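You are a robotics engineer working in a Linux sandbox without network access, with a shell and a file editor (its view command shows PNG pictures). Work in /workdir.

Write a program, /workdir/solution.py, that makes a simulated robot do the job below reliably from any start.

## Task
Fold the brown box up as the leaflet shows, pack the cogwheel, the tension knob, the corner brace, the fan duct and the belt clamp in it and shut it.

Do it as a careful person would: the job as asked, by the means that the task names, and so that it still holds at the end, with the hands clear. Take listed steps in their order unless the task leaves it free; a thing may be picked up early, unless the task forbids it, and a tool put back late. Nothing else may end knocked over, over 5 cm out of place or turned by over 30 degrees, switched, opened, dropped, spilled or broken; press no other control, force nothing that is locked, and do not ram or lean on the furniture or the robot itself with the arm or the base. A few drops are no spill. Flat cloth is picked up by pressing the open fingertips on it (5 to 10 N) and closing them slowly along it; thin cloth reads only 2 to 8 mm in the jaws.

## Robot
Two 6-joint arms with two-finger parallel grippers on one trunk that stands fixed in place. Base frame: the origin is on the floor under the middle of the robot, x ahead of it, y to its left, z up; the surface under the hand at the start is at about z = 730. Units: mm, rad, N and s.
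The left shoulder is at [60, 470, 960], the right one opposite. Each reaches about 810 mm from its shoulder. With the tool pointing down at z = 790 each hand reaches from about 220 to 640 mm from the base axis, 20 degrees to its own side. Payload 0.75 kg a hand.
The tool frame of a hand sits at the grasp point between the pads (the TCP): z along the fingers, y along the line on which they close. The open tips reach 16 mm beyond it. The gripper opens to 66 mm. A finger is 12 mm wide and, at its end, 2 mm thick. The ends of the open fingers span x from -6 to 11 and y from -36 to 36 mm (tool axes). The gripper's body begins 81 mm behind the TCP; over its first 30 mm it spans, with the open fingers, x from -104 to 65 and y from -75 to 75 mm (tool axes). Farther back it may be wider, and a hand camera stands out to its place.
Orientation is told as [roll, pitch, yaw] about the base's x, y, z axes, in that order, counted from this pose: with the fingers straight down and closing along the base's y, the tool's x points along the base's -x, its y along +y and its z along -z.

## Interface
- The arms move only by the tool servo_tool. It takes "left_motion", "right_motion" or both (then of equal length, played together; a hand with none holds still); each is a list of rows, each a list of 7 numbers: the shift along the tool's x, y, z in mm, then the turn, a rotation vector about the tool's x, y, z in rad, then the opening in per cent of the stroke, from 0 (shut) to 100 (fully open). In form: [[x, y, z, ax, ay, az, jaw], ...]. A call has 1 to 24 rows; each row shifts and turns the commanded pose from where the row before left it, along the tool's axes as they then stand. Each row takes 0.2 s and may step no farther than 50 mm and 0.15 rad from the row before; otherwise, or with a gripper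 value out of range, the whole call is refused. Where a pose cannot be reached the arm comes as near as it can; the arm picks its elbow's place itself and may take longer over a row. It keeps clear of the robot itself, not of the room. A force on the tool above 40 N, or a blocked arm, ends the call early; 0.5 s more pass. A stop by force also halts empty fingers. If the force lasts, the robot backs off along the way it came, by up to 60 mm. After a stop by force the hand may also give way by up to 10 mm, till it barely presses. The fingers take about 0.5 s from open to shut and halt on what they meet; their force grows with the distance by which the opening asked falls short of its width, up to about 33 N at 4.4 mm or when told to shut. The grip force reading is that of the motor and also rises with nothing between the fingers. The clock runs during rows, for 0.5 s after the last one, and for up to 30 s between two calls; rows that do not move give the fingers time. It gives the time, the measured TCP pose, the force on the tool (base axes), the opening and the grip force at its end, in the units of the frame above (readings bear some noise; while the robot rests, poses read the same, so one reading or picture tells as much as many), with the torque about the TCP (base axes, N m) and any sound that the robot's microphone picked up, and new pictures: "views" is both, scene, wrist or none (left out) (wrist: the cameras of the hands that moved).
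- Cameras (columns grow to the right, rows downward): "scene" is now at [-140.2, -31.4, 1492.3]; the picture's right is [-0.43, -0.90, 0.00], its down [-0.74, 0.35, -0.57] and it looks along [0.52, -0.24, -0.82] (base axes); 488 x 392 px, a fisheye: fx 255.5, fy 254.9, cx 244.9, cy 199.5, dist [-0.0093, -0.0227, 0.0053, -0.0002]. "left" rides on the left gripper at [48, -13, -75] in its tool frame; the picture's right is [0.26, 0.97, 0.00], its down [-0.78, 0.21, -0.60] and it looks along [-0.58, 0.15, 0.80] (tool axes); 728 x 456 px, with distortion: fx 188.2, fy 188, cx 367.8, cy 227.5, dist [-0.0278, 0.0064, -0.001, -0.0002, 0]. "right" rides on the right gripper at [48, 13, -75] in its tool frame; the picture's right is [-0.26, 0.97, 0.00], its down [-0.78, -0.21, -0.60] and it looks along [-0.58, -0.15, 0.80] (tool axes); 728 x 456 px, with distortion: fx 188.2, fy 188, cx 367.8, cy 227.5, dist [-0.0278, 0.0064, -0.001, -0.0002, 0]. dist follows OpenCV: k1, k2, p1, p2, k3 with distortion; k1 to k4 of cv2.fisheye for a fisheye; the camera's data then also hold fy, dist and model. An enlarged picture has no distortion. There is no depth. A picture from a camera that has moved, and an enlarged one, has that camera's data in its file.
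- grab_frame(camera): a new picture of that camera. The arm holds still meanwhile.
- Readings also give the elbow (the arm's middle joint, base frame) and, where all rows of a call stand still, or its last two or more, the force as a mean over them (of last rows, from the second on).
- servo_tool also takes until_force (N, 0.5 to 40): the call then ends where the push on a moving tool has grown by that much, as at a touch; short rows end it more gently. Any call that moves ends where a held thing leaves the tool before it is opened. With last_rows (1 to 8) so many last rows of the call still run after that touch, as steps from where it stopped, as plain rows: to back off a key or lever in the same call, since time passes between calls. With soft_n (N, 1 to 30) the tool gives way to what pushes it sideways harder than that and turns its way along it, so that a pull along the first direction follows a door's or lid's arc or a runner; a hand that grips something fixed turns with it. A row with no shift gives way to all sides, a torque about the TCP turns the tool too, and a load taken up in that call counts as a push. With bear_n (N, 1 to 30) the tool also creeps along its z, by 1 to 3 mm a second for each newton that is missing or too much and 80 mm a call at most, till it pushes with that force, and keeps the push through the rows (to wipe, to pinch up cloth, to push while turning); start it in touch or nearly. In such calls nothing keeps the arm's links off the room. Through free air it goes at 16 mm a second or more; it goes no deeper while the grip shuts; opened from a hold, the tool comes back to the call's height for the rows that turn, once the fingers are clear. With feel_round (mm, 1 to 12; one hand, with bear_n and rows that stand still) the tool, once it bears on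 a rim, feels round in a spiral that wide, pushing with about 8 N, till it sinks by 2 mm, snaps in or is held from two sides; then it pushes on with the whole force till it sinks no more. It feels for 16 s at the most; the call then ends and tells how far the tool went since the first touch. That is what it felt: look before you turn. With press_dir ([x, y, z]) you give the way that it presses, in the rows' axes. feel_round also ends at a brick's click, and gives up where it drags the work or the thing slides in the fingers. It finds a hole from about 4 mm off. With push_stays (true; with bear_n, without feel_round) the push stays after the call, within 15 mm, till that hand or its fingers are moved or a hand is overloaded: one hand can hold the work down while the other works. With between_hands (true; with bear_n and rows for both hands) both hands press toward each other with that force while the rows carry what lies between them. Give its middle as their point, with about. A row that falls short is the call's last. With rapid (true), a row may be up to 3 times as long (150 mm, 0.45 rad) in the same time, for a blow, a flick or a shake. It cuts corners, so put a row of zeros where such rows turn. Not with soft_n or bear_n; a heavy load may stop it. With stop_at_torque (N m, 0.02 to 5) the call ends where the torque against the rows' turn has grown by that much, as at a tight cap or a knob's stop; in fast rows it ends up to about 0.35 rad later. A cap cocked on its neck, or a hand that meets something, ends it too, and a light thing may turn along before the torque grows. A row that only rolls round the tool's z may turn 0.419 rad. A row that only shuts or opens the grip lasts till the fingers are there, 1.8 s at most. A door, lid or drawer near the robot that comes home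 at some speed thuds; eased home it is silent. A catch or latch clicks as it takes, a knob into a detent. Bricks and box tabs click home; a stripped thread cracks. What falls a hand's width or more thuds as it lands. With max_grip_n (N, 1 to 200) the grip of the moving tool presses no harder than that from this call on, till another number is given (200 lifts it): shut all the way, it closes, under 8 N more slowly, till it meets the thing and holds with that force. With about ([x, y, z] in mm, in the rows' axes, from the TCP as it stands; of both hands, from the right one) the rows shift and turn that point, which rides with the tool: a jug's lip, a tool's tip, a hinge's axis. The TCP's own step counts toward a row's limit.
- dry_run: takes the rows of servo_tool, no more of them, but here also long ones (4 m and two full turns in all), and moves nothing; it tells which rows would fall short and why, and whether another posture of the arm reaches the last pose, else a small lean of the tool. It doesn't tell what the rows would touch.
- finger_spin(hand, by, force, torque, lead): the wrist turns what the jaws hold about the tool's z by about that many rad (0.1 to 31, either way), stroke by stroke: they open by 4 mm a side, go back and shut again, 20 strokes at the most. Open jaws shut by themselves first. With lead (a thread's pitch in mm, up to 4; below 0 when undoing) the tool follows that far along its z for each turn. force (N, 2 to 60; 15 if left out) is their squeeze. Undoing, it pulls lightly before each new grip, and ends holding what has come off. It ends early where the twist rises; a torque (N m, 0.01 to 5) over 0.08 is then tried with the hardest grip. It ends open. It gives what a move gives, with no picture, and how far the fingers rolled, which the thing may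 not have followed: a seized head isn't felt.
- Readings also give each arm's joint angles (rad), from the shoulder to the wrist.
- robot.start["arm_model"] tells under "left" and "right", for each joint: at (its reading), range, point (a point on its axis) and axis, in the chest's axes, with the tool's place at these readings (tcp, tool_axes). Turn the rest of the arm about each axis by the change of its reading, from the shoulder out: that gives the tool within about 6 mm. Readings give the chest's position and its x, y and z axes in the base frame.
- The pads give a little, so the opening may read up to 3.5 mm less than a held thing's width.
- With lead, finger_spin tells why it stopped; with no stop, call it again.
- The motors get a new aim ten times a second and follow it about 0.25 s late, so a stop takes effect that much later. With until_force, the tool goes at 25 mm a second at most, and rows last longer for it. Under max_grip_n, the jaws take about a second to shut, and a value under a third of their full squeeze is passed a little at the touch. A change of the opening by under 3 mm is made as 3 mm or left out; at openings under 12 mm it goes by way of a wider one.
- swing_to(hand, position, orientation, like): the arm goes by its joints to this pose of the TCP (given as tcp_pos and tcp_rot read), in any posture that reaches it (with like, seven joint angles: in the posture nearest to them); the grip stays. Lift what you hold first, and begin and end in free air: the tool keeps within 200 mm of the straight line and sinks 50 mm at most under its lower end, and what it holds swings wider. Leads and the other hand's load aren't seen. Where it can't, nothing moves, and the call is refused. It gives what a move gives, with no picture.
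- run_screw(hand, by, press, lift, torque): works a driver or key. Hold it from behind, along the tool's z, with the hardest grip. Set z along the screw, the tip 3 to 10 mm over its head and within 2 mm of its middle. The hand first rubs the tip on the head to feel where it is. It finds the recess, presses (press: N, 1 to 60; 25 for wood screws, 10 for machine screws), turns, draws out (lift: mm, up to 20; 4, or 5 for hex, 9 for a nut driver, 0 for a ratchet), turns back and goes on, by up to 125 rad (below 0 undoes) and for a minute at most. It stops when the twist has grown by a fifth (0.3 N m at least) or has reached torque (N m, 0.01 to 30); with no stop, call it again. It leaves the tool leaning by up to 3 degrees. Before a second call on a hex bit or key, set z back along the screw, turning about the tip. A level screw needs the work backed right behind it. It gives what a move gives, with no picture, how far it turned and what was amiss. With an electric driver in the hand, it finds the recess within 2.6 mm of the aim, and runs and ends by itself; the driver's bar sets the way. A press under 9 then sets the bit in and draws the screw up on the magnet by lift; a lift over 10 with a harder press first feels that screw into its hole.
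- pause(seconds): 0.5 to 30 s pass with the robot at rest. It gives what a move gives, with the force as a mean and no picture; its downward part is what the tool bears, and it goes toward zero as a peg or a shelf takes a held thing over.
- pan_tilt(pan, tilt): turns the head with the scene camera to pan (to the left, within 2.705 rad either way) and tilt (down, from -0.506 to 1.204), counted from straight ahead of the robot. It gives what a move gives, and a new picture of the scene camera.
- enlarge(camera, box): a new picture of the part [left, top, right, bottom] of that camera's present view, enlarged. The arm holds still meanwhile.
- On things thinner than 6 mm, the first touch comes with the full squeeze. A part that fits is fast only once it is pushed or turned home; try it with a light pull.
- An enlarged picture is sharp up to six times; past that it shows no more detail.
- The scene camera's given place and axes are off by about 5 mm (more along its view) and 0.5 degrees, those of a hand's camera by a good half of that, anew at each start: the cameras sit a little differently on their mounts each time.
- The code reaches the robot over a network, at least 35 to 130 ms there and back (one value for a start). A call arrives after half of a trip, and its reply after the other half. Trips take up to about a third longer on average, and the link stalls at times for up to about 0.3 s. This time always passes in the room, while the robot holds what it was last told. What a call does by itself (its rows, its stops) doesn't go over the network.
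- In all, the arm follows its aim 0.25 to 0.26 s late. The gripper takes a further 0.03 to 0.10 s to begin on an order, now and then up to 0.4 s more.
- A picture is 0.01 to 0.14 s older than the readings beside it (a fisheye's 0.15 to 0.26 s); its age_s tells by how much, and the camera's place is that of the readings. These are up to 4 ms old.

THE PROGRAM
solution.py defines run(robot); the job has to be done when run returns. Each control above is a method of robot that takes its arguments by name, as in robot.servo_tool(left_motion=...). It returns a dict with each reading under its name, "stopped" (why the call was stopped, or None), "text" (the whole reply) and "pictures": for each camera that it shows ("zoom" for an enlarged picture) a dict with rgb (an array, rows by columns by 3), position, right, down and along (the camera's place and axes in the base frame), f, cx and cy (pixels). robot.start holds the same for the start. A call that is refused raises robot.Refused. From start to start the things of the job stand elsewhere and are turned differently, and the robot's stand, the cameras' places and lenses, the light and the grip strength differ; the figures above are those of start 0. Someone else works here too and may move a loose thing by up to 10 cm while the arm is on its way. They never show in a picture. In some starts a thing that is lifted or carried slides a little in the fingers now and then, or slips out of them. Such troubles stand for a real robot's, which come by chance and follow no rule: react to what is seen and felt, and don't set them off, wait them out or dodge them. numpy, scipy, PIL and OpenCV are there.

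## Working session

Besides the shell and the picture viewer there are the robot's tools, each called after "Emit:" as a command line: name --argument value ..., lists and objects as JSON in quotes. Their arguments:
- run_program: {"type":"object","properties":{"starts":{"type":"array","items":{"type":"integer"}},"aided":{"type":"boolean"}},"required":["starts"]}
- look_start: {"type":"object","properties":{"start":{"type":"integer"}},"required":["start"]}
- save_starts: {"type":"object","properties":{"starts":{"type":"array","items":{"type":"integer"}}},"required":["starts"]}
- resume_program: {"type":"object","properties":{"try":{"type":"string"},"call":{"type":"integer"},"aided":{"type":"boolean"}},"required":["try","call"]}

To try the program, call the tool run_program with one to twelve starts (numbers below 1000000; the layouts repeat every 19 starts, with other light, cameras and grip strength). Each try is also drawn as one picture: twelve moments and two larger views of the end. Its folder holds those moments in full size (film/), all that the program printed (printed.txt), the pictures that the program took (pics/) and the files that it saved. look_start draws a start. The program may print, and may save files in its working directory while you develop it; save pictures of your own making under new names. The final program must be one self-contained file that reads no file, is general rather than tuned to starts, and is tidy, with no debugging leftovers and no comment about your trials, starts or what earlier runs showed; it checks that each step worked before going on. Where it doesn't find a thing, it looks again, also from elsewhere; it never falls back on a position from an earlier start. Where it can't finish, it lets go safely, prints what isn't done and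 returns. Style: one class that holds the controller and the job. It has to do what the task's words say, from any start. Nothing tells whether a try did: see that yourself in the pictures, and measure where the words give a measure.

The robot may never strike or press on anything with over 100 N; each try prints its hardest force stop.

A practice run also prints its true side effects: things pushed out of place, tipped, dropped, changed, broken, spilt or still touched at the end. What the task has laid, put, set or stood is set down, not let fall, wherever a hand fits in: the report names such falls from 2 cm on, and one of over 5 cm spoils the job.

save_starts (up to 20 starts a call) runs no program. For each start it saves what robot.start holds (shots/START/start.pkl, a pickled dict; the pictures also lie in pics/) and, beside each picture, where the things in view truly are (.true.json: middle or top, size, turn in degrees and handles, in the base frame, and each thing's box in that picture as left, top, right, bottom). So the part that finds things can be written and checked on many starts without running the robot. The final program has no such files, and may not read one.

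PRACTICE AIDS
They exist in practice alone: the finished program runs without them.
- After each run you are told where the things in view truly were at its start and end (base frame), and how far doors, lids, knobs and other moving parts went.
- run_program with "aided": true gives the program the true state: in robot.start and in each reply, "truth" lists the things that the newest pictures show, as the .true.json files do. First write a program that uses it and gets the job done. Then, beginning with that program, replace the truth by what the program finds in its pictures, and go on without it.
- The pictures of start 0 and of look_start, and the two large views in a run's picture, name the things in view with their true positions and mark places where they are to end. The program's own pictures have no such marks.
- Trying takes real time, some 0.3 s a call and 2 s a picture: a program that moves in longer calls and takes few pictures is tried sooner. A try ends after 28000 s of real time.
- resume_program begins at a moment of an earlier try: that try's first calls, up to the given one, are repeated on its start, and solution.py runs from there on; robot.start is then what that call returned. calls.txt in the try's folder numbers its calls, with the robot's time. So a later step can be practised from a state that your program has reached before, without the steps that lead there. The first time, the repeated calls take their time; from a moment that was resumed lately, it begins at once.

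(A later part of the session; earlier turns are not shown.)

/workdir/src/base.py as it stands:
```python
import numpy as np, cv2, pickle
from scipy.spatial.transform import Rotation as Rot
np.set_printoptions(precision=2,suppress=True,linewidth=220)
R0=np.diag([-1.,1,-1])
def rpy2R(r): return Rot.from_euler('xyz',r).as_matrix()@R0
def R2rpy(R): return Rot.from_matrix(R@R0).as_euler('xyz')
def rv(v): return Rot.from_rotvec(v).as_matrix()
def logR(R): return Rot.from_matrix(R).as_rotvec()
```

Emit:
run_program --starts '[7]' --aided true

```text
start 7: the program crashed; ended at 54 s after 57 calls; force stops 0; side effects: none; picture: runs/004_start7/film.png
truly, at the start (base frame, mm): brown box middle [438.0, -230.0, 731.0], turned 175.0 degrees; cogwheel middle [310.0, 88.0, 738.0], turned -22.0 degrees; brown box inside top [438.0, -232.0, 733.0], turned 175.0 degrees; tension knob middle [624.0, 105.0, 738.0], turned 96.0 degrees; corner brace middle [415.0, 3.0, 739.0], turned -96.0 degrees; fan duct middle [494.0, 56.0, 738.0], turned -9.0 degrees; belt clamp middle [431.0, 88.0, 738.0], turned 29.0 degrees; brown box right side middle [329.0, -221.0, 731.0], turned to -0.0 degrees (shut 90.0, open 0.0); brown box right front ear middle [339.0, -114.0, 731.0], turned to -0.0 degrees (shut 90.0, open 0.0); brown box front wall middle [447.0, -126.0, 731.0], turned to -0.0 degrees (shut 90.0, open 0.0); brown box wall top middle [449.0, -100.0, 731.0], turned to -0.0 degrees (shut 90.0, open 0.0); brown box inner wall middle [451.0, -75.0, 731.0], turned to -0.0 degrees (shut 90.0, open 0.0); brown box right back ear middle [321.0, -324.0, 731.0], turned to 0.0 degrees (shut 90.0, open 0.0); brown box back wall middle [429.0, -334.0, 731.0],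 turned to -0.0 degrees (shut 90.0, open 0.0); brown box left side middle [547.0, -239.0, 731.0], turned to 0.0 degrees (shut 90.0, open 0.0); brown box left front ear middle [556.0, -133.0, 731.0], turned to -0.0 degrees (shut 90.0, open 0.0)
truly, at the end (base frame, mm): brown box middle [439.0, -229.0, 732.0], turned 175.0 degrees; cogwheel middle [310.0, 88.0, 738.0], turned -22.0 degrees; brown box inside top [439.0, -231.0, 733.0], turned 175.0 degrees; tension knob middle [624.0, 105.0, 738.0], turned 96.0 degrees; corner brace middle [415.0, 3.0, 739.0], turned -96.0 degrees; fan duct middle [494.0, 56.0, 738.0], turned -9.0 degrees; belt clamp middle [431.0, 88.0, 738.0], turned 29.0 degrees; brown box front wall middle [448.0, -125.0, 732.0], turned to 0.0 degrees (shut 90.0, open 0.0); brown box right front ear middle [339.0, -113.0, 732.0], turned to 0.0 degrees (shut 90.0, open 0.0); brown box wall top middle [450.0, -99.0, 732.0], turned to -0.0 degrees (shut 90.0, open 0.0); brown box right side middle [330.0, -220.0, 732.0], turned to 0.0 degrees (shut 90.0, open 0.0); brown box inner wall middle [452.0, -74.0, 732.0], turned to -0.0 degrees (shut 90.0, open 0.0); brown box left front ear middle [557.0, -132.0, 732.0], turned to 0.0 degrees (shut 90.0, open 0.0); brown box left side middle [548.0, -238.0, 732.0], turned to 0.0 degrees (shut 90.0, open 0.0); brown box back wall middle [430.0, -333.0, 732.0], turned to -0.0 degrees (shut 90.0, open 0.0); brown box right back ear middle [321.0, -323.0, 732.0], turned to 0.0 degrees (shut 90.0, open 0.0)
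truly, parts that move: brown box right side turns from 90 (shut) to 0 (open) degrees: -0 at the start, -0 to -0 on the way, 0 at the end; brown box right front ear turns from 90 (shut) to 0 (open) degrees: -0 at the start, -0 to -0 on the way, 0 at the end; brown box front wall turns from 90 (shut) to 0 (open) degrees: -0 at the start, -0 to -0 on the way, 0 at the end; brown box wall top turns from 90 (shut) to 0 (open) degrees: -0 at the start, -0 to -0 on the way, -0 at the end; brown box inner wall turns from 90 (shut) to 0 (open) degrees: -0 at the start, -0 to -0 on the way, -0 at the end; brown box right back ear turns from 90 (shut) to 0 (open) degrees: 0 at the start, 0 to 0 on the way, 0 at the end; brown box back wall turns from 90 (shut) to 0 (open) degrees: -0 at the start, -0 to -0 on the way, -0 at the end; brown box left side turns from 90 (shut) to 0 (open) degrees: 0 at the start, 0 to 0 on the way, 0 at the end
.079, 0.0, 1.702, 1.066]
left_elbow: [139.0, 325.9, 1217.9]
right_tcp_pos: [398.3, -151.6, 748.5]
right_tcp_rot: [-0.009, 0.005, 0.0]
right_wrist_force: [2.3, 1.6, 0.5]
right_ft_torque: [0.13, -0.19, 0.02]
right_width: 0.0
right_grip_force: 26.0
right_joint angles: [0.756, 0.717, 0.0, 1.578, -0.003, 0.859, 0.756]
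right_elbow: [236.0, -304.1, 1147.1]
right joints allow a turn about the tool's z of: [2.269, -3.665]
chest position: [-0.0, 0.1, 960.0]
chest axes: [[1.0, 0.0, 0.0], [0.0, 1.0, 0.0], [0.0, 0.0, 1.0]]
head pan, tilt: [-0.25, 0.948]
stopped in row 10 (right hand): the force on the tool changed by as much as was asked; the commanded pose now lies on the row's line, as far along as the tool got
press 38.1 [397.0, -152.1, 748.5] [-0.012, 0.014, 0.0] [-4.1, -4.1, 1.0] 0.0 None
press 39.3 [397.1, -152.1, 748.4] [-0.012, 0.014, 0.0] [-0.6, -0.4, 6.8] 0.0 None
press 40.5 [397.2, -152.0, 748.4] [-0.011, 0.014, 0.0] [-9.3, -8.1, 10.2] 0.0 None
press 41.6 [397.6, -151.6, 748.4] [-0.009, 0.012, 0.0] [-5.8, -6.2, 13.7] 0.0 None
press 42.8 [398.3, -151.1, 748.5] [-0.007, 0.009, 0.0] [-6.9, -7.0, 17.6] 0.0 None
unpress 44.0 [398.4, -151.0, 748.5] [-0.007, 0.007, 0.0] [-2.6, -3.5, 14.5] 0.0 None
unpress 45.2 [398.3, -151.0, 748.6] [-0.007, 0.007, 0.0] [-0.9, 1.2, 10.4] 0.0 None
unpress 46.4 [398.3, -151.0, 748.6] [-0.007, 0.007, 0.0] [0.6, 1.5, 6.1] 0.0 None
unpress 47.6 [398.2, -151.0, 748.7] [-0.007, 0.007, 0.0] [2.2, 2.2, 1.6] 0.0 None
unpress 48.8 [397.0, -152.2, 748.6] [-0.012, 0.014, 0.0] [0.8, 1.3, -1.1] 0.0 None
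unpress 50.0 [396.1, -153.1, 748.7] [-0.017, 0.019, 0.0] [2.6, 2.3, -2.3] 0.0 None
unpress 51.3 [395.1, -154.0, 748.5] [-0.021, 0.023, 0.0] [6.0, 5.8, -4.5] 0.0 None
unpress 52.5 [393.8, -155.2, 749.0] [-0.026, 0.028, 0.0] [5.1, 4.7, -5.7] 0.0 None
up 53.9 [395.9, -152.6, 900.2] [-0.033, 0.037, 0.002] [-0.8, -0.2, -5.8] 65.7 None
Traceback (most recent call last):
  File "solution.py", line 29, in run
    r=robot.swing_to(hand='right', position=[400,-150,950], orientation=[0,1.2,0]); show('swing',r)
Refused: it found no way there; nothing moved
```

```bash
cd /workdir; head -c 9000 runs/004_start7/printed.txt; ls runs/004_start7/pics
```

```text
swing 1.4 [333.5, -417.7, 1044.0] [-0.002, 0.019, 0.002] [9.1, 2.3, 3.3] 66.0 None
swing 4.5 [396.7, -155.2, 894.8] [-0.016, 0.016, 0.002] [-8.4, -8.4, 0.1] 66.0 None
zero 5.2 [397.7, -154.1, 894.4] [-0.014, 0.014, 0.002] [-8.5, -8.6, 0.4] 66.0 None
zero 6.0 [397.8, -153.9, 894.5] [-0.014, 0.014, 0.002] [-7.3, -7.6, 1.1] 66.0 None
zero 6.8 [397.9, -153.7, 894.5] [-0.014, 0.014, 0.002] [-7.2, -7.4, 0.1] 66.0 None
[0, 0, 2] 7.6 [398.4, -153.1, 893.7] [-0.01, 0.012, 0.002] [-4.3, -4.3, 1.6] 66.0 None
[0, 0, 2] 8.4 [398.9, -152.2, 893.0] [-0.009, 0.007, 0.002] [-0.3, -0.9, 3.0] 66.0 None
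[0, 0, 2] 9.2 [399.4, -152.1, 891.9] [-0.007, 0.007, 0.002] [-0.9, -0.7, 4.1] 66.0 None
[0, 0, 2] 10.0 [399.4, -151.5, 890.4] [-0.005, 0.005, 0.002] [1.3, 1.4, 4.7] 66.0 None
[0, 0, -2] 10.8 [399.2, -151.7, 890.0] [-0.007, 0.007, 0.002] [-1.5, -1.7, 1.5] 66.0 None
[0, 0, -2] 11.6 [398.9, -152.2, 889.9] [-0.009, 0.009, 0.002] [-7.3, -6.8, -0.9] 66.0 None
[0, 0, -2] 12.3 [398.4, -152.6, 889.9] [-0.012, 0.012, 0.002] [-4.7, -4.6, -0.1] 66.0 None
[0, 0, -2] 13.1 [397.7, -153.3, 889.8] [-0.016, 0.016, 0.001] [-6.0, -6.2, -1.9] 66.0 None
[0, 0, -2] 13.9 [397.2, -153.6, 890.5] [-0.018, 0.019, 0.002] [-5.5, -7.0, -2.6] 66.0 None
[0, 0, -2] 14.7 [396.9, -153.5, 891.9] [-0.019, 0.021, 0.002] [-6.4, -5.5, -2.6] 66.0 None
[2, 0, 0] 15.5 [396.4, -152.8, 892.0] [-0.019, 0.021, 0.002] [1.4, 0.8, -1.6] 66.0 None
[2, 0, 0] 16.3 [395.4, -152.1, 892.0] [-0.019, 0.021, 0.002] [7.4, 6.1, -0.4] 66.0 None
[2, 0, 0] 17.1 [393.6, -152.8, 889.8] [-0.025, 0.025, 0.002] [7.8, 7.7, 0.3] 66.0 None
[2, 0, 0] 17.9 [390.4, -152.7, 887.7] [-0.028, 0.028, 0.002] [9.1, 8.1, -0.5] 66.0 None
[-2, 0, 0] 18.7 [390.3, -152.8, 887.6] [-0.028, 0.028, 0.002] [1.3, 2.2, -2.6] 66.0 None
[-2, 0, 0] 19.5 [391.4, -152.5, 888.4] [-0.026, 0.026, 0.002] [-5.0, -4.2, -3.8] 66.0 None
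[-2, 0, 0] 20.2 [393.6, -153.0, 889.8] [-0.023, 0.023, 0.001] [-5.8, -3.8, -3.0] 66.0 None
[-2, 0, 0] 21.0 [395.2, -152.6, 891.3] [-0.02, 0.021, 0.002] [-6.9, -4.7, -2.8] 66.0 None
[0, 2, 0] 21.8 [397.0, -151.2, 894.0] [-0.015, 0.017, 0.002] [-7.8, -6.8, -2.1] 66.0 None
[0, 2, 0] 22.6 [397.6, -150.4, 895.1] [-0.014, 0.015, 0.002] [-7.9, -7.5, -1.2] 66.0 None
[0, 2, 0] 23.4 [398.1, -148.5, 897.4] [-0.011, 0.012, 0.002] [-9.1, -8.6, -1.3] 66.0 None
[0, 2, 0] 24.2 [398.0, -147.0, 898.1] [-0.011, 0.01, 0.002] [-7.5, -8.0, -0.5] 66.0 None
[0, -2, 0] 25.1 [397.9, -146.7, 898.1] [-0.011, 0.01, 0.002] [-7.3, -6.9, -1.2] 66.0 None
[0, -2, 0] 25.9 [398.0, -146.7, 898.1] [-0.011, 0.01, 0.002] [-0.9, 0.0, 1.6] 66.0 None
[0, -2, 0] 26.7 [397.6, -148.8, 896.4] [-0.014, 0.014, 0.002] [4.7, 4.7, 2.1] 66.0 None
[0, -2, 0] 27.5 [397.3, -150.1, 895.2] [-0.015, 0.016, 0.002] [4.4, 5.3, 1.6] 66.0 None
[0, 0, 40] 28.3 [398.5, -151.7, 863.6] [-0.005, 0.005, 0.001] [0.8, 2.0, 4.1] 66.0 None
[0, 0, -40] 29.1 [395.4, -154.5, 878.5] [-0.035, 0.037, 0.002] [0.2, -0.2, -6.3] 66.0 None
[40, 0, 0] 29.8 [360.7, -153.6, 885.8] [-0.031, 0.028, 0.0] [9.3, 8.4, -2.0] 66.0 None
[-40, 0, 0] 30.6 [395.6, -151.8, 897.0] [-0.008, 0.01, 0.002] [-9.1, -7.3, -0.3] 66.0 None
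[0, 40, 0] 31.4 [397.1, -114.9, 896.5] [-0.01, 0.01, 0.002] [-10.1, -9.4, -0.6] 66.0 None
[0, -40, 0] 32.2 [397.1, -150.8, 884.3] [-0.031, 0.033, 0.0] [10.0, 9.8, -0.9] 66.0 None
clock: 33.0
left_tcp_pos: [282.7, 67.3, 1054.7]
left_tcp_rot: [0.009, 0.004, 0.002]
left_wrist_force: [0.1, -0.2, -0.2]
left_mean force: [0.02, 0.45, -0.04]
left_ft_torque: [-0.02, -0.02, 0.04]
left_width: 66.0
left_grip_force: 0.0
left_joint angles: [1.066, 0.37, 0.0, 1.079, 0.0, 1.702, 1.066]
left_elbow: [139.0, 325.9, 1217.9]
right_tcp_pos: [396.3, -152.5, 884.0]
right_tcp_rot: [-0.031, 0.033, 0.0]
right_wrist_force: [10.2, 11.7, -1.9]
right_mean force: [10.37, 10.69, -1.63]
right_ft_torque: [-0.22, 0.21, -0.02]
right_width: 66.0
right_grip_force: 0.1
right_joint angles: [0.756, 0.49, 0.0, 1.466, 0.0, 1.23, 0.754]
right_elbow: [201.0, -337.1, 1197.0]
right joints allow a turn about the tool's z of: [2.269, -3.665]
chest position: [-0.0, 0.1, 960.0]
chest axes: [[1.0, 0.0, 0.0], [0.0, 1.0, 0.0], [0.0, 0.0, 1.0]]
head pan, tilt: [-0.25, 0.948]
down 34.2 [398.6, -151.5, 784.4] [-0.007, 0.004, 0.002] [1.5, 1.2, 3.3] 0.0 None
touch 36.9 [398.3, -151.6, 748.5] [-0.009, 0.005, 0.0] [2.3, 1.6, 0.5] 0.0 stopped in row 10 (right hand): the force on the tool changed by as much as was asked; the commanded pose now lies on the row's line, as far along as the tool got
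clock: 36.9
left_tcp_pos: [282.7, 67.3, 1054.7]
left_tcp_rot: [0.009, 0.004, 0.002]
left_wrist_force: [0.1, -0.5, 0.5]
left_ft_torque: [0.01, -0.03, -0.01]
left_width: 66.0
left_grip_force: 0.0
left_joint angles: [1.066, 0.37, 0.0, 1.079, 0.0, 1.702, 1.066]
left_elbow: [139.0, 325.9, 1217.9]
right_tcp_pos: [398.3, -151.6, 748.5]
right_tcp_rot: [-0.009, 0.005, 0.0]
right_wrist_force: [2.3, 1.6, 0.5]
right_ft_torque: [0.13, -0.19, 0.02]
right_width: 0.0
right_grip_force: 26.0
right_joint angles: [0.756, 0.717, 0.0, 1.578, -0.003, 0.859, 0.756]
right_elbow: [236.0, -304.1, 1147.1]
right joints allow a turn about the tool's z of: [2.269, -3.665]
chest position: [-0.0, 0.1, 960.0]
chest axes: [[1.0, 0.0, 0.0], [0.0, 1.0, 0.0], [0.0, 0.0, 1.0]]
head pan, tilt: [-0.25, 0.948]
stopped in row 10 (right hand): the force on the tool changed by as much as was asked; the commanded pose now lies on the row's line, as far along as the tool got
press 38.1 [397.0, -152.1, 748.5] [-0.012, 0.014, 0.0] [-4.1, -4.1, 1.0] 0.0 None
press 39.3 [397.1, -152.1, 748.4] [-0.012, 0.014, 0.0] [-0.6, -0.4, 6.8] 0.0 None
press 40.5 [397.2, -152.0, 748.4] [-0.011, 0.014, 0.0] [-9.3, -8.1, 10.2] 0.0 None
press 41.6 [397.6, -151.6, 748.4] [-0.009, 0.012, 0.0] [-5.8, -6.2, 13.7] 0.0 None
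press 42.8 [398.3, -151.1, 748.5] [-0.007, 0.009, 0.0] [-6.9, -7.0, 17.6] 0.0 None
unpress 44.0 [398.4, -151.0, 748.5] [-0.007, 0.007, 0.0] [-2.6, -3.5, 14.5] 0.0 None
unpress 45.2 [398.3, -151.0, 748.6] [-0.007, 0.007, 0.0] [-0.9, 1.2, 10.4] 0.0 None
unpress 46.4 [398.3, -151.0, 748.6] [-0.007, 0.007, 0.0] [0.6, 1.5, 6.1] 0.0 None
unpress 47.6 [398.2, -151.0, 748.7] [-0.007, 0.007, 0.0] [2.2, 2.2, 1.6] 0.0 None
unpress 48.8 [397.0, -152.2, 748.6] [-0.012, 0.014, 0.0] [0.8, 1.3, -1.1] 0.0 None
unpress 50.0 [396.1, -153.1, 748.7] [-0.017, 0.019, 0.0] [2.6, 2.3, -2.3] 0.0 None
unpress 51.3 [395.1, -154.0, 748.5] [-0.021, 0.023, 0.0] [6.0, 5.8, -4.5] 0.0 None
unpress 52.5 [393.8, -155.2, 749.0] [-0.026, 0.028, 0.0] [5.1, 4.7, -5.7] 0.0 None
up 53.9 [395.9, -152.6, 900.2] [-0.033, 0.037, 0.002] [-0.8, -0.2, -5.8] 65.7 None
Traceback (most recent call last):
  File "solution.py", line 29, in run
    r=robot.swing_to(hand='right', position=[400,-150,950], orientation=[0,1.2,0]); show('swing',r)
Refused: it found no way there; nothing moved
000_left.json
000_left.png
000_right.json
000_right.png
000_scene.json
000_scene.png
002_scene.json
002_scene.png
003_zoom.json
003_zoom.png
045_right.json
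045_right.png
047_right.json
047_right.png
```

View /workdir/runs/004_start7/pics/003_zoom.png

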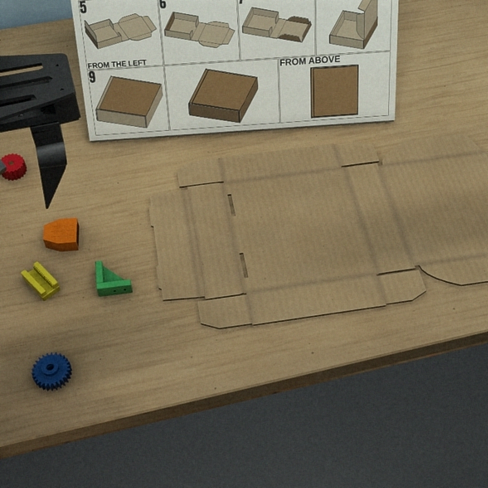

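```bash
cd /workdir; cat > src/vis.py <<'EOF'
import numpy as np, cv2, json
def loadpic(base):
    d=json.load(open(base+'.json')); d['rgb']=cv2.imread(base+'.png')[:,:,::-1].copy()
    for k in ('position','right','down','along'): d[k]=np.array(d[k],float)
    return d
def camR(p):
    M=np.array([p['right'],p['down'],p['along']]).T
    u,s,vt=np.linalg.svd(M); return u@vt
def projc(p,C):
    C=np.asarray(C,float); x=C[...,0]/C[...,2]; y=C[...,1]/C[...,2]
    m=p.get('model')
    if m=='radial':
        k1,k2,p1,p2,k3=p['dist']; r2=x*x+y*y; g=1+k1*r2+k2*r2**2+k3*r2**3
        x,y=x*g+2*p1*x*y+p2*(r2+2*x*x), y*g+p1*(r2+2*y*y)+2*p2*x*y
    elif m=='fisheye':
        r=np.hypot(x,y)+1e-12; t=np.arctan(r); k=p['dist']; td=t*(1+k[0]*t**2+k[1]*t**4+k[2]*t**6+k[3]*t**8); x,y=x*td/r,y*td/r
    return np.stack([x*p['f']+p['cx'],y*p.get('fy',p['f'])+p['cy']],-1)
def proj(p,P): return projc(p,(np.asarray(P,float)-p['position'])@camR(p))
def boxT(c,yaw):
    a=np.radians(yaw-180); return np.array([[np.cos(a),-np.sin(a),0],[np.sin(a),np.cos(a),0],[0,0,1]]),np.array([c[0],c[1],730.])
def rectify(p,R,t,xr,yr,s,z=3):
    X,Y=np.meshgrid(np.arange(xr[1],xr[0],-1/s),np.arange(yr[1],yr[0],-1/s),indexing='ij')
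    P=np.stack([X,Y,X*0+z],-1)@R.T+t
    uv=proj(p,P).astype(np.float32)
    return cv2.remap(p['rgb'],uv[...,0],uv[...,1],cv2.INTER_CUBIC)
EOF
python3 -c "
import sys; sys.path.insert(0,'src')
from vis import *
R,t=boxT([438.3,-230],175)
out=[]
for n in ['045_right','047_right']:
    p=loadpic('runs/004_start7/pics/'+n)
    im=p['rgb'][:,:,::-1].copy()
    for a,b in [((-86.5,-81.5),(-86.5,81.5)),((86.5,-81.5),(86.5,81.5)),((-86.5,81.5),(86.5,81.5)),((-86.5,-81.5),(86.5,-81.5)),((-86.5,130),(86.5,130))]:
        P=np.linspace([*a,3],[*b,3],30)@R.T+t
        for q in proj(p,P): cv2.circle(im,(int(q[0]),int(q[1])),1,(0,0,255),-1)
    out.append(im)
cv2.imwrite('v/a.png',np.hstack(out))
"
```

```text
(no output)
```

View /workdir/v/a.png

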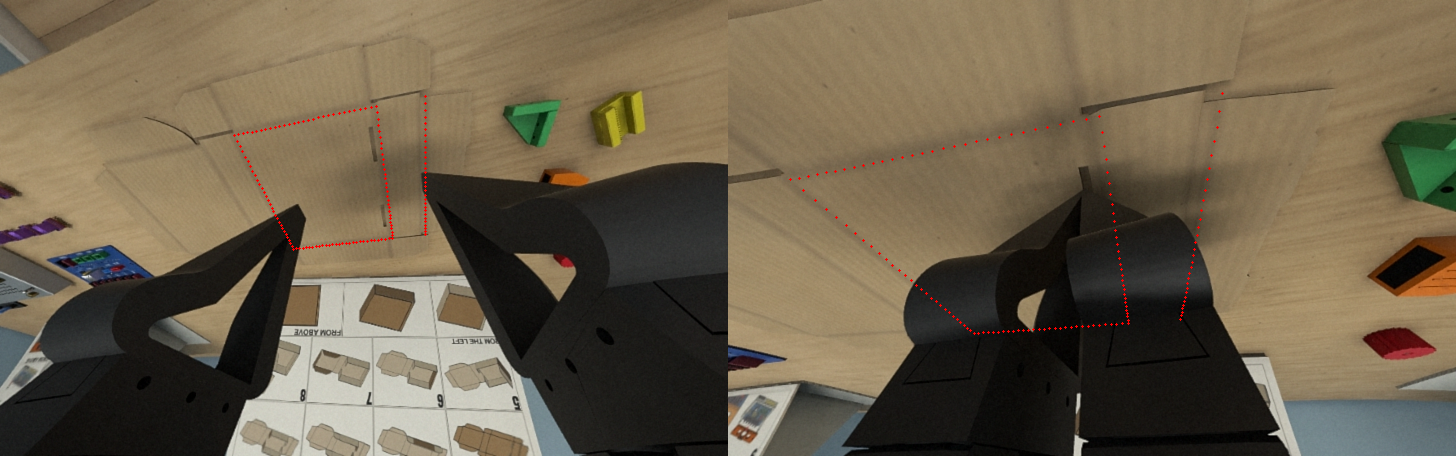

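```bash
cd /workdir; cat >> src/base.py <<'EOF'
def Rx(a): c,s=np.cos(a),np.sin(a); return np.array([[1,0,0],[0,c,-s],[0,s,c]])
def Ry(a): c,s=np.cos(a),np.sin(a); return np.array([[c,0,s],[0,1,0],[-s,0,c]])
def Rz(a): c,s=np.cos(a),np.sin(a); return np.array([[c,-s,0],[s,c,0],[0,0,1]])
SGN={'right':1,'left':-1}
LU=np.hypot(59.55,300); AU=np.arctan2(59.55,300); LF=300.; LT=200.
QLO=np.array([-3.054,-1.815,0.035,-3.054,-1.8326,-3.054]); QHI=np.array([3.054,1.2217,3.1067,3.054,2.199,3.054])
def shoulder(h): return np.array([60.,-470.*SGN[h],960.])
def fk(h,q,full=False):
    s=SGN[h]; A=Rz(s*q[0]); S=shoulder(h)
    E=S+A@Ry(q[1]+AU)[:,2]*LU
    F=A@Ry(q[1]+q[2]); W=E+F[:,2]*LF
    G=F@Rz(s*q[3]); R=G@Ry(q[4])@Rz(s*q[5]); p=W+R[:,2]*LT
    if not full: return p,R
    ax=np.array([[0,0,s],A[:,1],A[:,1],s*F[:,2],G[:,1],s*R[:,2]]); pt=np.array([S,S,E,W,W,W])
    return p,R,ax,pt
def jac(h,q):
    p,R,ax,pt=fk(h,q,True); return np.vstack([np.cross(ax,p-pt).T,ax.T])
def ik(h,p,R,like=None):
    s=SGN[h]; W=np.asarray(p)-R[:,2]*LT-shoulder(h)
    q0=np.arctan2(W[1],W[0]); r=np.hypot(W[0],W[1]); d=np.hypot(r,W[2])
    c=(d*d-LU*LU-LF*LF)/(2*LU*LF)
    if abs(c)>1: return None
    e=np.arccos(c); a=np.arctan2(r,W[2])-np.arctan2(LF*np.sin(e),LU+LF*np.cos(e))
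    q1=a-AU; q2=e+AU
    M=(Rz(q0)@Ry(q1+q2)).T@R
    best=None
    for sg in (1,-1):
        q4=sg*np.arccos(np.clip(M[2,2],-1,1)); q3=np.arctan2(sg*M[1,2],sg*M[0,2]); q5=np.arctan2(sg*M[2,1],-sg*M[2,0])
        q=np.array([s*q0,q1,q2,s*q3,q4,s*q5])
        ref=like if like is not None else np.array([0,0,0,0,1.,0])
        for j in (3,5): q[j]=ref[j]+(q[j]-ref[j]+np.pi)%(2*np.pi)-np.pi
        c=np.abs(q-ref)[3:5].sum()+(np.abs(q-ref)[5] if like is not None else 0)
        if best is None or c<best[0]: best=(c,q)
    return best[1]
def ok(q,m=0.03): return q is not None and (q>QLO+m).all() and (q<QHI-m).all() and q[2]>AU+0.1
def q6(r,h): return np.array(r[h+'_joint angles'])[[0,1,3,4,5,6]]
def q7(q): return [float(x) for x in (q[0],q[1],0,q[2],q[3],q[4],q[5])]
def tool(az,tilt,roll):
    """fingers point down, tilted by tilt toward azimuth az; then rolled"""
    return Rz(az)@Ry(-tilt)@Rz(-roll)@R0
EOF
cat > src/e2.py <<'EOF'
def run(robot):
    log=[]; rng=np.random.default_rng(1)
    T={t['name']:t for t in robot.start['truth']}
    c=np.array(T['brown box']['centre'])
    cmd={}
    def swing(h,p,R):
        q=ik(h,p,R); r=robot.swing_to(hand=h,position=[float(x) for x in p],orientation=[float(x) for x in R2rpy(R)],like=q7(q)); cmd[h]=(np.array(p,float),R,q); rec(h,r,'swing',[q]); return r
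    def rec(h,r,tag,qs):
        log.append(dict(h=h,tag=tag,qc=np.array(qs),q=q6(r,h),p=r[h+'_tcp_pos'],rot=r[h+'_tcp_rot'],F=r[h+'_wrist_force'],M=r[h+'_ft_torque'],t=r['clock'],stopped=r['stopped'],pics=r.get('pictures')))
    def goq(h,q,n,views='none',rest=1):
        p0,Ra,q0=cmd[h]; rows=[]; qs=[q0]
        for i in range(1,n+1):
            qi=q0+(q-q0)*i/n; p,R=fk(h,qi); rows.append([*(Ra.T@(p-p0)),*logR(Ra.T@R),100]); p0,Ra=p,R; qs.append(qi)
        rows+=[[0,0,0,0,0,0,100]]*rest; qs+=[q]*rest
        r=robot.servo_tool(**{h+'_motion':[[float(x) for x in w] for w in rows]},views=views); cmd[h]=(p0,Ra,q); rec(h,r,'go',qs); return r
    def steps(h,q):
        p0,Ra,q0=cmd[h]; P=[fk(h,q0+(q-q0)*i/10) for i in range(11)]
        return int(np.ceil(max(max(np.linalg.norm(a[0]-b[0])/40,np.linalg.norm(logR(a[1].T@b[1]))/0.12) for a,b in zip(P,P[1:]))*10+0.01))
    swing('right',[330,-450,1050],R0); swing('left',[330,400,1050],R0)
    r=robot.pan_tilt(pan=-0.3,tilt=0.95); rec('right',r,'scene',[cmd['right'][2]])
    r=robot.enlarge(camera='scene',box=[170,130,330,290]); log.append(dict(tag='zoom',pics=r['pictures']))
    for h in ('right','left'):
        s=SGN[h]; k=0
        swing(h,[c[0],c[1]-s*60,950],tool(s*0.9,0.3 if h=='right' else 0.7,0))
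        while k<22:
            p=c+[rng.uniform(-100,70),rng.uniform(-100,100) if h=='right' else rng.uniform(0,150),rng.uniform(70,190)]
            R=tool(s*rng.uniform(0.3,1.7),rng.uniform(0,0.8),rng.uniform(-1.6,1.6))
            q=ik(h,p,R)
            if not ok(q,0.1) or q[4]<0.3: continue
            n=steps(h,q)
            q0=cmd[h][2]
            if n>22 or min(fk(h,q0+(q-q0)*i/10)[0][2] for i in range(11))<795: continue
            goq(h,q,n,views='wrist'); k+=1
            for j in range(3):
                dq=rng.normal(size=6)*[0.01,0.04,0.02][j]
                qq=cmd[h][2]+dq
                if ok(qq) and fk(h,qq)[0][2]>790: goq(h,qq,steps(h,qq)+int(rng.integers(0,4)),rest=int(rng.integers(0,3)),views='wrist' if j==2 and k%3==0 else 'none')
        swing(h,[330,-450*s,1050],R0)
    pickle.dump(dict(log=log,truth=T),open('cal.pkl','wb'))
EOF
cat src/base.py src/e2.py > solution.py; python3 -c "
from solution import *
for i in (0,3):
  s=pickle.load(open(f'shots/{i}/start.pkl','rb'))
  for h in SGN:
    m=s['arm_model'][h]; q=np.array(m['at'])[[0,1,3,4,5,6]]
    p,R=fk(h,q); print(p-[0,0,960]-m['tcp'],np.abs(R.T-m['tool_axes']).max(),ik(h,p,R)-q)
"
```

```text
[-0.07  0.03 -0.18] 0.000695941563888171 [ 0.  0. -0. -0.  0.  0.]
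[-0.02  0.02 -0.18] 0.0007719283656492087 [-0.  0.  0.  0. -0.  0.]
[-0.11  0.06 -0.26] 0.0008494643840011671 [-0. -0.  0. -0. -0. -0.]
[-0.08 -0.03 -0.18] 0.0008030268008601777 [ 0. -0.  0. -0. -0. -0.]
```

Emit:
run_program --starts '[5,18]' --aided true

```text
start 5: the simulator could not run this start; take another

start 18: the simulator could not run this start; take another
```

```bash
cd /workdir; ls runs/*_start5 runs/*_start18
```

```text
runs/005_start18:
pics
printed.txt
solution.py

runs/005_start5:
pics
printed.txt
solution.py
```

```bash
cd /workdir; ls -la --time-style=full-iso runs/005_start5 runs/005_start18; ls -la --time-style=full-iso runs/005_start5/pics | tail -8; ls -la --time-style=full-iso runs/005_start18/pics | tail -8; tail -20 runs/005_start5/printed.txt; tail -20 runs/005_start18/printed.txt
```

```text
runs/005_start18:
total 24
drwxr-xr-x 4 agent agent 4096 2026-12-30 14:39:31.104736265 +0000 .
drwxr-xr-x 7 agent agent 4096 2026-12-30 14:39:30.804736254 +0000 ..
drwxr-xr-x 2 agent agent 4096 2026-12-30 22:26:11.077759641 +0000 .link
drwxr-xr-x 2 agent agent 4096 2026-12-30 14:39:56.595579427 +0000 pics
-rw-r--r-- 1 agent agent    0 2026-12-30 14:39:31.075206288 +0000 printed.txt
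-rw-r--r-- 1 agent agent 5031 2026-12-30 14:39:30.811641184 +0000 solution.py

runs/005_start5:
total 24
drwxr-xr-x 4 agent agent 4096 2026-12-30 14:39:30.920736258 +0000 .
drwxr-xr-x 7 agent agent 4096 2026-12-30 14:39:30.804736254 +0000 ..
drwxr-xr-x 2 agent agent 4096 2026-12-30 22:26:10.885759634 +0000 .link
drwxr-xr-x 2 agent agent 4096 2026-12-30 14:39:57.864904861 +0000 pics
-rw-r--r-- 1 agent agent    0 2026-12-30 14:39:30.880267889 +0000 printed.txt
-rw-r--r-- 1 agent agent 5031 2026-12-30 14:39:30.618400605 +0000 solution.py
-rw-r--r-- 1 agent agent    272 1970-01-01 00:00:00.000000000 +0000 026_right.json
-rw-r--r-- 1 agent agent 409782 1970-01-01 00:00:00.000000000 +0000 026_right.png
-rw-r--r-- 1 agent agent    272 1970-01-01 00:00:00.000000000 +0000 031_right.json
-rw-r--r-- 1 agent agent 448419 1970-01-01 00:00:00.000000000 +0000 031_right.png
-rw-r--r-- 1 agent agent    274 1970-01-01 00:00:00.000000000 +0000 035_right.json
-rw-r--r-- 1 agent agent 438817 1970-01-01 00:00:00.000000000 +0000 035_right.png
-rw-r--r-- 1 agent agent    278 1970-01-01 00:00:00.000000000 +0000 036_right.json
-rw-r--r-- 1 agent agent 410411 1970-01-01 00:00:00.000000000 +0000 036_right.png
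-rw-r--r-- 1 agent agent    274 1970-01-01 00:00:00.000000000 +0000 026_right.json
-rw-r--r-- 1 agent agent 462293 1970-01-01 00:00:00.000000000 +0000 026_right.png
-rw-r--r-- 1 agent agent    275 1970-01-01 00:00:00.000000000 +0000 031_right.json
-rw-r--r-- 1 agent agent 483955 1970-01-01 00:00:00.000000000 +0000 031_right.png
-rw-r--r-- 1 agent agent    275 1970-01-01 00:00:00.000000000 +0000 035_right.json
-rw-r--r-- 1 agent agent 484006 1970-01-01 00:00:00.000000000 +0000 035_right.png
-rw-r--r-- 1 agent agent    276 1970-01-01 00:00:00.000000000 +0000 036_right.json
-rw-r--r-- 1 agent agent 457295 1970-01-01 00:00:00.000000000 +0000 036_right.png
```

```bash
cd /workdir; cat > mock0.py <<'EOF'
import pickle,json,signal,sys,traceback,runpy
import numpy as np
class Mock:
    class Refused(Exception): pass
    def __init__(s,i):
        s.start=pickle.load(open(f'shots/{i}/start.pkl','rb')); s.start['truth']=json.load(open(f'shots/{i}/pics/000_scene.true.json'))['things']; s.n=0
    def __getattr__(s,n):
        def f(**k): s.n+=1; return s.start
        return f
m=Mock(5); g=runpy.run_path('solution.py')
def al(sig,fr):
    while fr.f_code.co_name!='run': fr=fr.f_back
    print('stuck after',m.n,'calls; commanded z',fr.f_locals['cmd'][fr.f_locals['h']][0][2]); sys.exit()
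signal.signal(signal.SIGALRM,al); signal.alarm(8)
g['run'](m); print('finished',m.n)
EOF
timeout 60 python3 mock0.py
```

```text
stuck after 33 calls; commanded z 793.5346043925032
```

```bash
cd /workdir; cat > mk.sh <<'EOF'
#!/bin/bash
# usage: mk.sh SECONDS file... -> solution.py with a hard wall-clock watchdog
T=$1; shift
{ echo "import faulthandler; faulthandler.dump_traceback_later($T, exit=True)"; for f in "$@"; do cat src/$f; echo; done; } > solution.py
python3 -m py_compile solution.py && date
EOF
chmod +x mk.sh
python3 - <<'EOF'
s=open('src/e2.py').read()
s=s.replace("        while k<22:\n","        for attempt in range(2000):\n            if k>=22: break\n").replace("for i in range(11))<795","for i in range(11))<785")
open('src/e2.py','w').write(s)
EOF
./mk.sh 600 base.py e2.py; timeout 60 python3 mock0.py; rm -f cal.pkl
```

```text
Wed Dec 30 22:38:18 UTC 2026
finished 183
```

Emit:
run_program --starts '[5,18]' --aided true

```text
start 5: the program ran to its end; ended at 325 s after 183 calls; force stops 0; side effects: none; picture: runs/006_start5/film.png
truly, at the start (base frame, mm): brown box middle [335.0, -93.0, 731.0], turned 172.0 degrees; cogwheel middle [511.0, 274.0, 738.0], turned -123.0 degrees; brown box inside top [335.0, -95.0, 733.0], turned 172.0 degrees; tension knob middle [527.0, 44.0, 738.0], turned 127.0 degrees; corner brace middle [401.0, 141.0, 739.0], turned -25.0 degrees; fan duct middle [302.0, 245.0, 738.0], turned 179.0 degrees; belt clamp middle [587.0, 135.0, 738.0], turned -148.0 degrees; brown box front wall middle [350.0, 10.0, 731.0], turned to -0.0 degrees (shut 90.0, open 0.0); brown box wall top middle [354.0, 35.0, 731.0], turned to -0.0 degrees (shut 90.0, open 0.0); brown box inner wall middle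 [358.0, 61.0, 731.0], turned to -0.0 degrees (shut 90.0, open 0.0); top bearing middle [325.0, 360.0, 735.0], turned -90.0 degrees; brown box left front ear middle [458.0, -4.0, 731.0], turned to -0.0 degrees (shut 90.0, open 0.0); brown box right front ear middle [243.0, 28.0, 731.0], turned to -0.0 degrees (shut 90.0, open 0.0); hand knob middle [265.0, 360.0, 739.0], turned -90.0 degrees; brown box left side middle [443.0, -109.0, 731.0], turned to 0.0 degrees (shut 90.0, open 0.0); bed spacer middle [390.0, 375.0, 738.0], turned -90.0 degrees
truly, at the end (base frame, mm): brown box middle [335.0, -93.0, 731.0], turned 172.0 degrees; cogwheel middle [511.0, 274.0, 738.0], turned -123.0 degrees; brown box inside top [335.0, -95.0, 733.0], turned 172.0 degrees; tension knob middle [527.0, 44.0, 738.0], turned 127.0 degrees; corner brace middle [401.0, 141.0, 739.0], turned -25.0 degrees; fan duct middle [302.0, 245.0, 738.0], turned 179.0 degrees; belt clamp middle [587.0, 135.0, 738.0], turned -148.0 degrees; bed plate middle [315.0, 445.0, 734.0], turned -94.0 degrees; top bearing middle [325.0, 360.0, 735.0], turned -90.0 degrees; brown box lid flap middle [291.0, -388.0, 731.0], turned to 0.0 degrees (shut 90.0, open 0.0); hand knob middle [265.0, 360.0, 739.0], turned -90.0 degrees; stepper driver middle [335.0, -585.0, 742.0], turned -81.0 degrees; stepper driver middle [275.0, -585.0, 742.0], turned -82.0 degrees; bed arm middle [482.0, 424.0, 744.0], turned -88.0 degrees; brown box left lid wing middle [403.0, -312.0, 731.0], turned to 0.0 degrees (shut 90.0, open 0.0); brown box lid middle [305.0, -294.0, 731.0], turned to -0.0 degrees (shut 90.0, open 0.0)
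truly, parts that move: brown box front wall turns from 90 (shut) to 0 (open) degrees: -0 at the start, -0 to -0 on the way, -0 at the end; brown box wall top turns from 90 (shut) to 0 (open) degrees: -0 at the start, -0 to -0 on the way, -0 at the end; brown box inner wall turns from 90 (shut) to 0 (open) degrees: -0 at the start, -0 to -0 on the way, -0 at the end; brown box left front ear turns from 90 (shut) to 0 (open) degrees: -0 at the start, -0 to -0 on the way, -0 at the end; brown box right front ear turns from 90 (shut) to 0 (open) degrees: -0 at the start, -0 to -0 on the way, -0 at the end; brown box left side turns from 90 (shut) to 0 (open) degrees: 0 at the start, 0 to 0 on the way, 0 at the end; brown box lid flap turns from 90 (shut) to 0 (open) degrees: 0 at the start, 0 to 0 on the way, 0 at the end; brown box back wall turns from 90 (shut) to 0 (open) degrees: -0 at the start, -0 to -0 on the way, -0 at the end

start 18: the program ran to its end; ended at 320 s after 180 calls; force stops 0; side effects: none; picture: runs/006_start18/film.png
truly, at the start (base frame, mm): brown box middle [404.0, -144.0, 731.0], turned 170.0 degrees; cogwheel middle [613.0, 172.0, 738.0], turned -156.0 degrees; brown box inside top [404.0, -146.0, 733.0], turned 170.0 degrees; tension knob middle [462.0, 131.0, 738.0], turned 95.0 degrees; corner brace middle [564.0, 105.0, 739.0], turned -170.0 degrees; fan duct middle [473.0, 245.0, 738.0], turned 7.0 degrees; belt clamp middle [398.0, 122.0, 738.0], turned 79.0 degrees; brown box right side middle [297.0, -125.0, 731.0], turned to -0.0 degrees (shut 90.0, open 0.0); top bearing middle [375.0, 360.0, 735.0], turned -90.0 degrees; bed spacer middle [440.0, 375.0, 738.0], turned -90.0 degrees; hand knob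 middle [315.0, 360.0, 739.0], turned -90.0 degrees; brown box right front ear middle [316.0, -20.0, 731.0], turned to -0.0 degrees (shut 90.0, open 0.0); brown box front wall middle [423.0, -42.0, 731.0], turned to -0.0 degrees (shut 90.0, open 0.0); brown box right back ear middle [278.0, -227.0, 731.0], turned to 0.0 degrees (shut 90.0, open 0.0); brown box wall top middle [427.0, -16.0, 731.0], turned to -0.0 degrees (shut 90.0, open 0.0); brown box back wall middle [386.0, -247.0, 731.0], turned to -0.0 degrees (shut 90.0, open 0.0)
truly, at the end (base frame, mm): brown box middle [404.0, -144.0, 731.0], turned 170.0 degrees; cogwheel middle [613.0, 172.0, 738.0], turned -156.0 degrees; brown box inside top [404.0, -146.0, 733.0], turned 170.0 degrees; tension knob middle [462.0, 131.0, 738.0], turned 95.0 degrees; corner brace middle [564.0, 105.0, 739.0], turned -170.0 degrees; fan duct middle [473.0, 245.0, 738.0], turned 7.0 degrees; belt clamp middle [398.0, 122.0, 738.0], turned 79.0 degrees; bed plate middle [365.0, 445.0, 734.0], turned -94.0 degrees; brown box lid flap middle [351.0, -437.0, 731.0], turned to 0.0 degrees (shut 90.0, open 0.0); hand knob middle [315.0, 360.0, 739.0], turned -90.0 degrees; stepper driver middle [325.0, -585.0, 742.0], turned -82.0 degrees; brown box lid middle [368.0, -344.0, 731.0], turned to -0.0 degrees (shut 90.0, open 0.0); stepper driver middle [385.0, -585.0, 742.0], turned -81.0 degrees; brown box right lid wing middle [270.0, -330.0, 731.0], turned to 0.0 degrees (shut 90.0, open 0.0); top bridge middle [320.0, 610.0, 738.0], turned -88.0 degrees; brown box left lid wing middle [465.0, -365.0, 731.0], turned to 0.0 degrees (shut 90.0, open 0.0)
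truly, parts that move: brown box right side turns from 90 (shut) to 0 (open) degrees: -0 at the start, -0 to -0 on the way, -0 at the end; brown box right front ear turns from 90 (shut) to 0 (open) degrees: -0 at the start, -0 to -0 on the way, -0 at the end; brown box front wall turns from 90 (shut) to 0 (open) degrees: -0 at the start, -0 to -0 on the way, -0 at the end; brown box right back ear turns from 90 (shut) to 0 (open) degrees: 0 at the start, 0 to 0 on the way, 0 at the end; brown box wall top turns from 90 (shut) to 0 (open) degrees: -0 at the start, -0 to -0 on the way, -0 at the end; brown box back wall turns from 90 (shut) to 0 (open) degrees: -0 at the start, -0 to -0 on the way, -0 at the end; brown box lid flap turns from 90 (shut) to 0 (open) degrees: 0 at the start, 0 to 0 on the way, 0 at the end; brown box inner wall turns from 90 (shut) to 0 (open) degrees: -0 at the start, -0 to -0 on the way, -0 at the end
```

```bash
cd /workdir; ls runs/006_start5 runs/006_start18
```

```text
runs/006_start18:
cal.pkl
calls.txt
film
film.png
pics
printed.txt
solution.py

runs/006_start5:
cal.pkl
calls.txt
film
film.png
pics
printed.txt
solution.py
```

```bash
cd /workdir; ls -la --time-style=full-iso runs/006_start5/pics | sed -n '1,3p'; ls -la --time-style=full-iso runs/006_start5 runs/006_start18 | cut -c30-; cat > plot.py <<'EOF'
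import numpy as np, cv2
def scatter(sets,w=500,h=350,title=''):
    im=np.full((h,w,3),255,np.uint8)
    xs=np.concatenate([np.asarray(s[0],float) for s in sets]); ys=np.concatenate([np.asarray(s[1],float) for s in sets])
    x0,x1,y0,y1=xs.min(),xs.max()+1e-9,ys.min(),ys.max()+1e-9
    f=lambda x,y:(int(50+(x-x0)/(x1-x0)*(w-60)),int(h-25-(y-y0)/(y1-y0)*(h-50)))
    cols=[(255,0,0),(0,0,255),(0,160,0),(0,160,200),(160,0,160),(0,0,0),(160,160,0),(120,120,120)]
    if y0<0<y1: cv2.line(im,f(x0,0),f(x1,0),(200,200,200))
    if x0<0<x1: cv2.line(im,f(0,y0),f(0,y1),(200,200,200))
    for i,s in enumerate(sets):
        pts=[f(x,y) for x,y in zip(s[0],s[1])]
        for p in pts: cv2.circle(im,p,2,cols[i%8],-1)
        if len(s)>2:
            for a,b in zip(pts,pts[1:]): cv2.line(im,a,b,cols[i%8])
    for v in np.linspace(y0,y1,5): cv2.putText(im,'%.3g'%v,(0,f(x0,v)[1]+4),0,0.38,(0,0,0))
    for v in np.linspace(x0,x1,5): cv2.putText(im,'%.3g'%v,(f(v,y0)[0]-25,h-5),0,0.38,(0,0,0))
    cv2.putText(im,title,(60,14),0,0.5,(0,0,0)); return im
def grid(ims,n):
    h=max(i.shape[0] for i in ims); w=max(i.shape[1] for i in ims)
    ims=[cv2.copyMakeBorder(i,0,h-i.shape[0],0,w-i.shape[1],0) for i in ims]
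    while len(ims)%n: ims.append(ims[0]*0)
    return np.vstack([np.hstack(ims[i:i+n]) for i in range(0,len(ims),n)])
EOF
cat > a1.py <<'EOF'
import sys; sys.path.insert(0,'src')
from base import *
from plot import *
D={}
for run in ('006_start5','006_start18'):
    L=pickle.load(open(f'runs/{run}/cal.pkl','rb'))['log']
    for h in SGN:
        l=[e for e in L if e.get('h')==h and e['tag']=='go']
        D[run,h]=(np.array([e['qc'][-1] for e in l]),np.array([e['q'] for e in l]),np.array([e['qc'][-1]-e['qc'][0] for e in l]))
        print([e['stopped'] for e in l if e['stopped']])
ims=[]
for j in range(6):
    ims.append(scatter([(np.clip(d[:,j],-.12,.12),(q-qc)[:,j]) for qc,q,d in D.values()],title=f'j{j} err vs step'))
cv2.imwrite('v/a.png',grid(ims,3))
EOF
python3 a1.py
```

```text
total 25340
drwxr-xr-x 2 agent agent   4096 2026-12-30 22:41:47.641945414 +0000 .
drwxr-xr-x 4 agent agent   4096 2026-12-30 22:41:58.173794257 +0000 ..


4096 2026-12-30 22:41:57.937794248 +0000 .
4096 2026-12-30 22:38:40.953787048 +0000 ..
2642 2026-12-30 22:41:50.229793966 +0000 cal.pkl
3953 1970-01-01 00:00:00.000000000 +0000 calls.txt
4096 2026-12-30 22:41:57.921794247 +0000 film
6736 1970-01-01 00:00:00.000000000 +0000 film.png
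4096 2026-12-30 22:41:47.222479259 +0000 pics
   0 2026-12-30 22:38:41.239950764 +0000 printed.txt
5148 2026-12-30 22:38:40.959126811 +0000 solution.py



4096 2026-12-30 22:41:58.173794257 +0000 .
4096 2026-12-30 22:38:40.953787048 +0000 ..
0363 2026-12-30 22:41:50.533793977 +0000 cal.pkl
4023 1970-01-01 00:00:00.000000000 +0000 calls.txt
4096 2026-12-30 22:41:58.157794256 +0000 film
0704 1970-01-01 00:00:00.000000000 +0000 film.png
4096 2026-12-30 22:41:47.641945414 +0000 pics
   0 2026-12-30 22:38:41.099423913 +0000 printed.txt
5148 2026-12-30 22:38:40.832455839 +0000 solution.py
[]
[]
[]
[]
```

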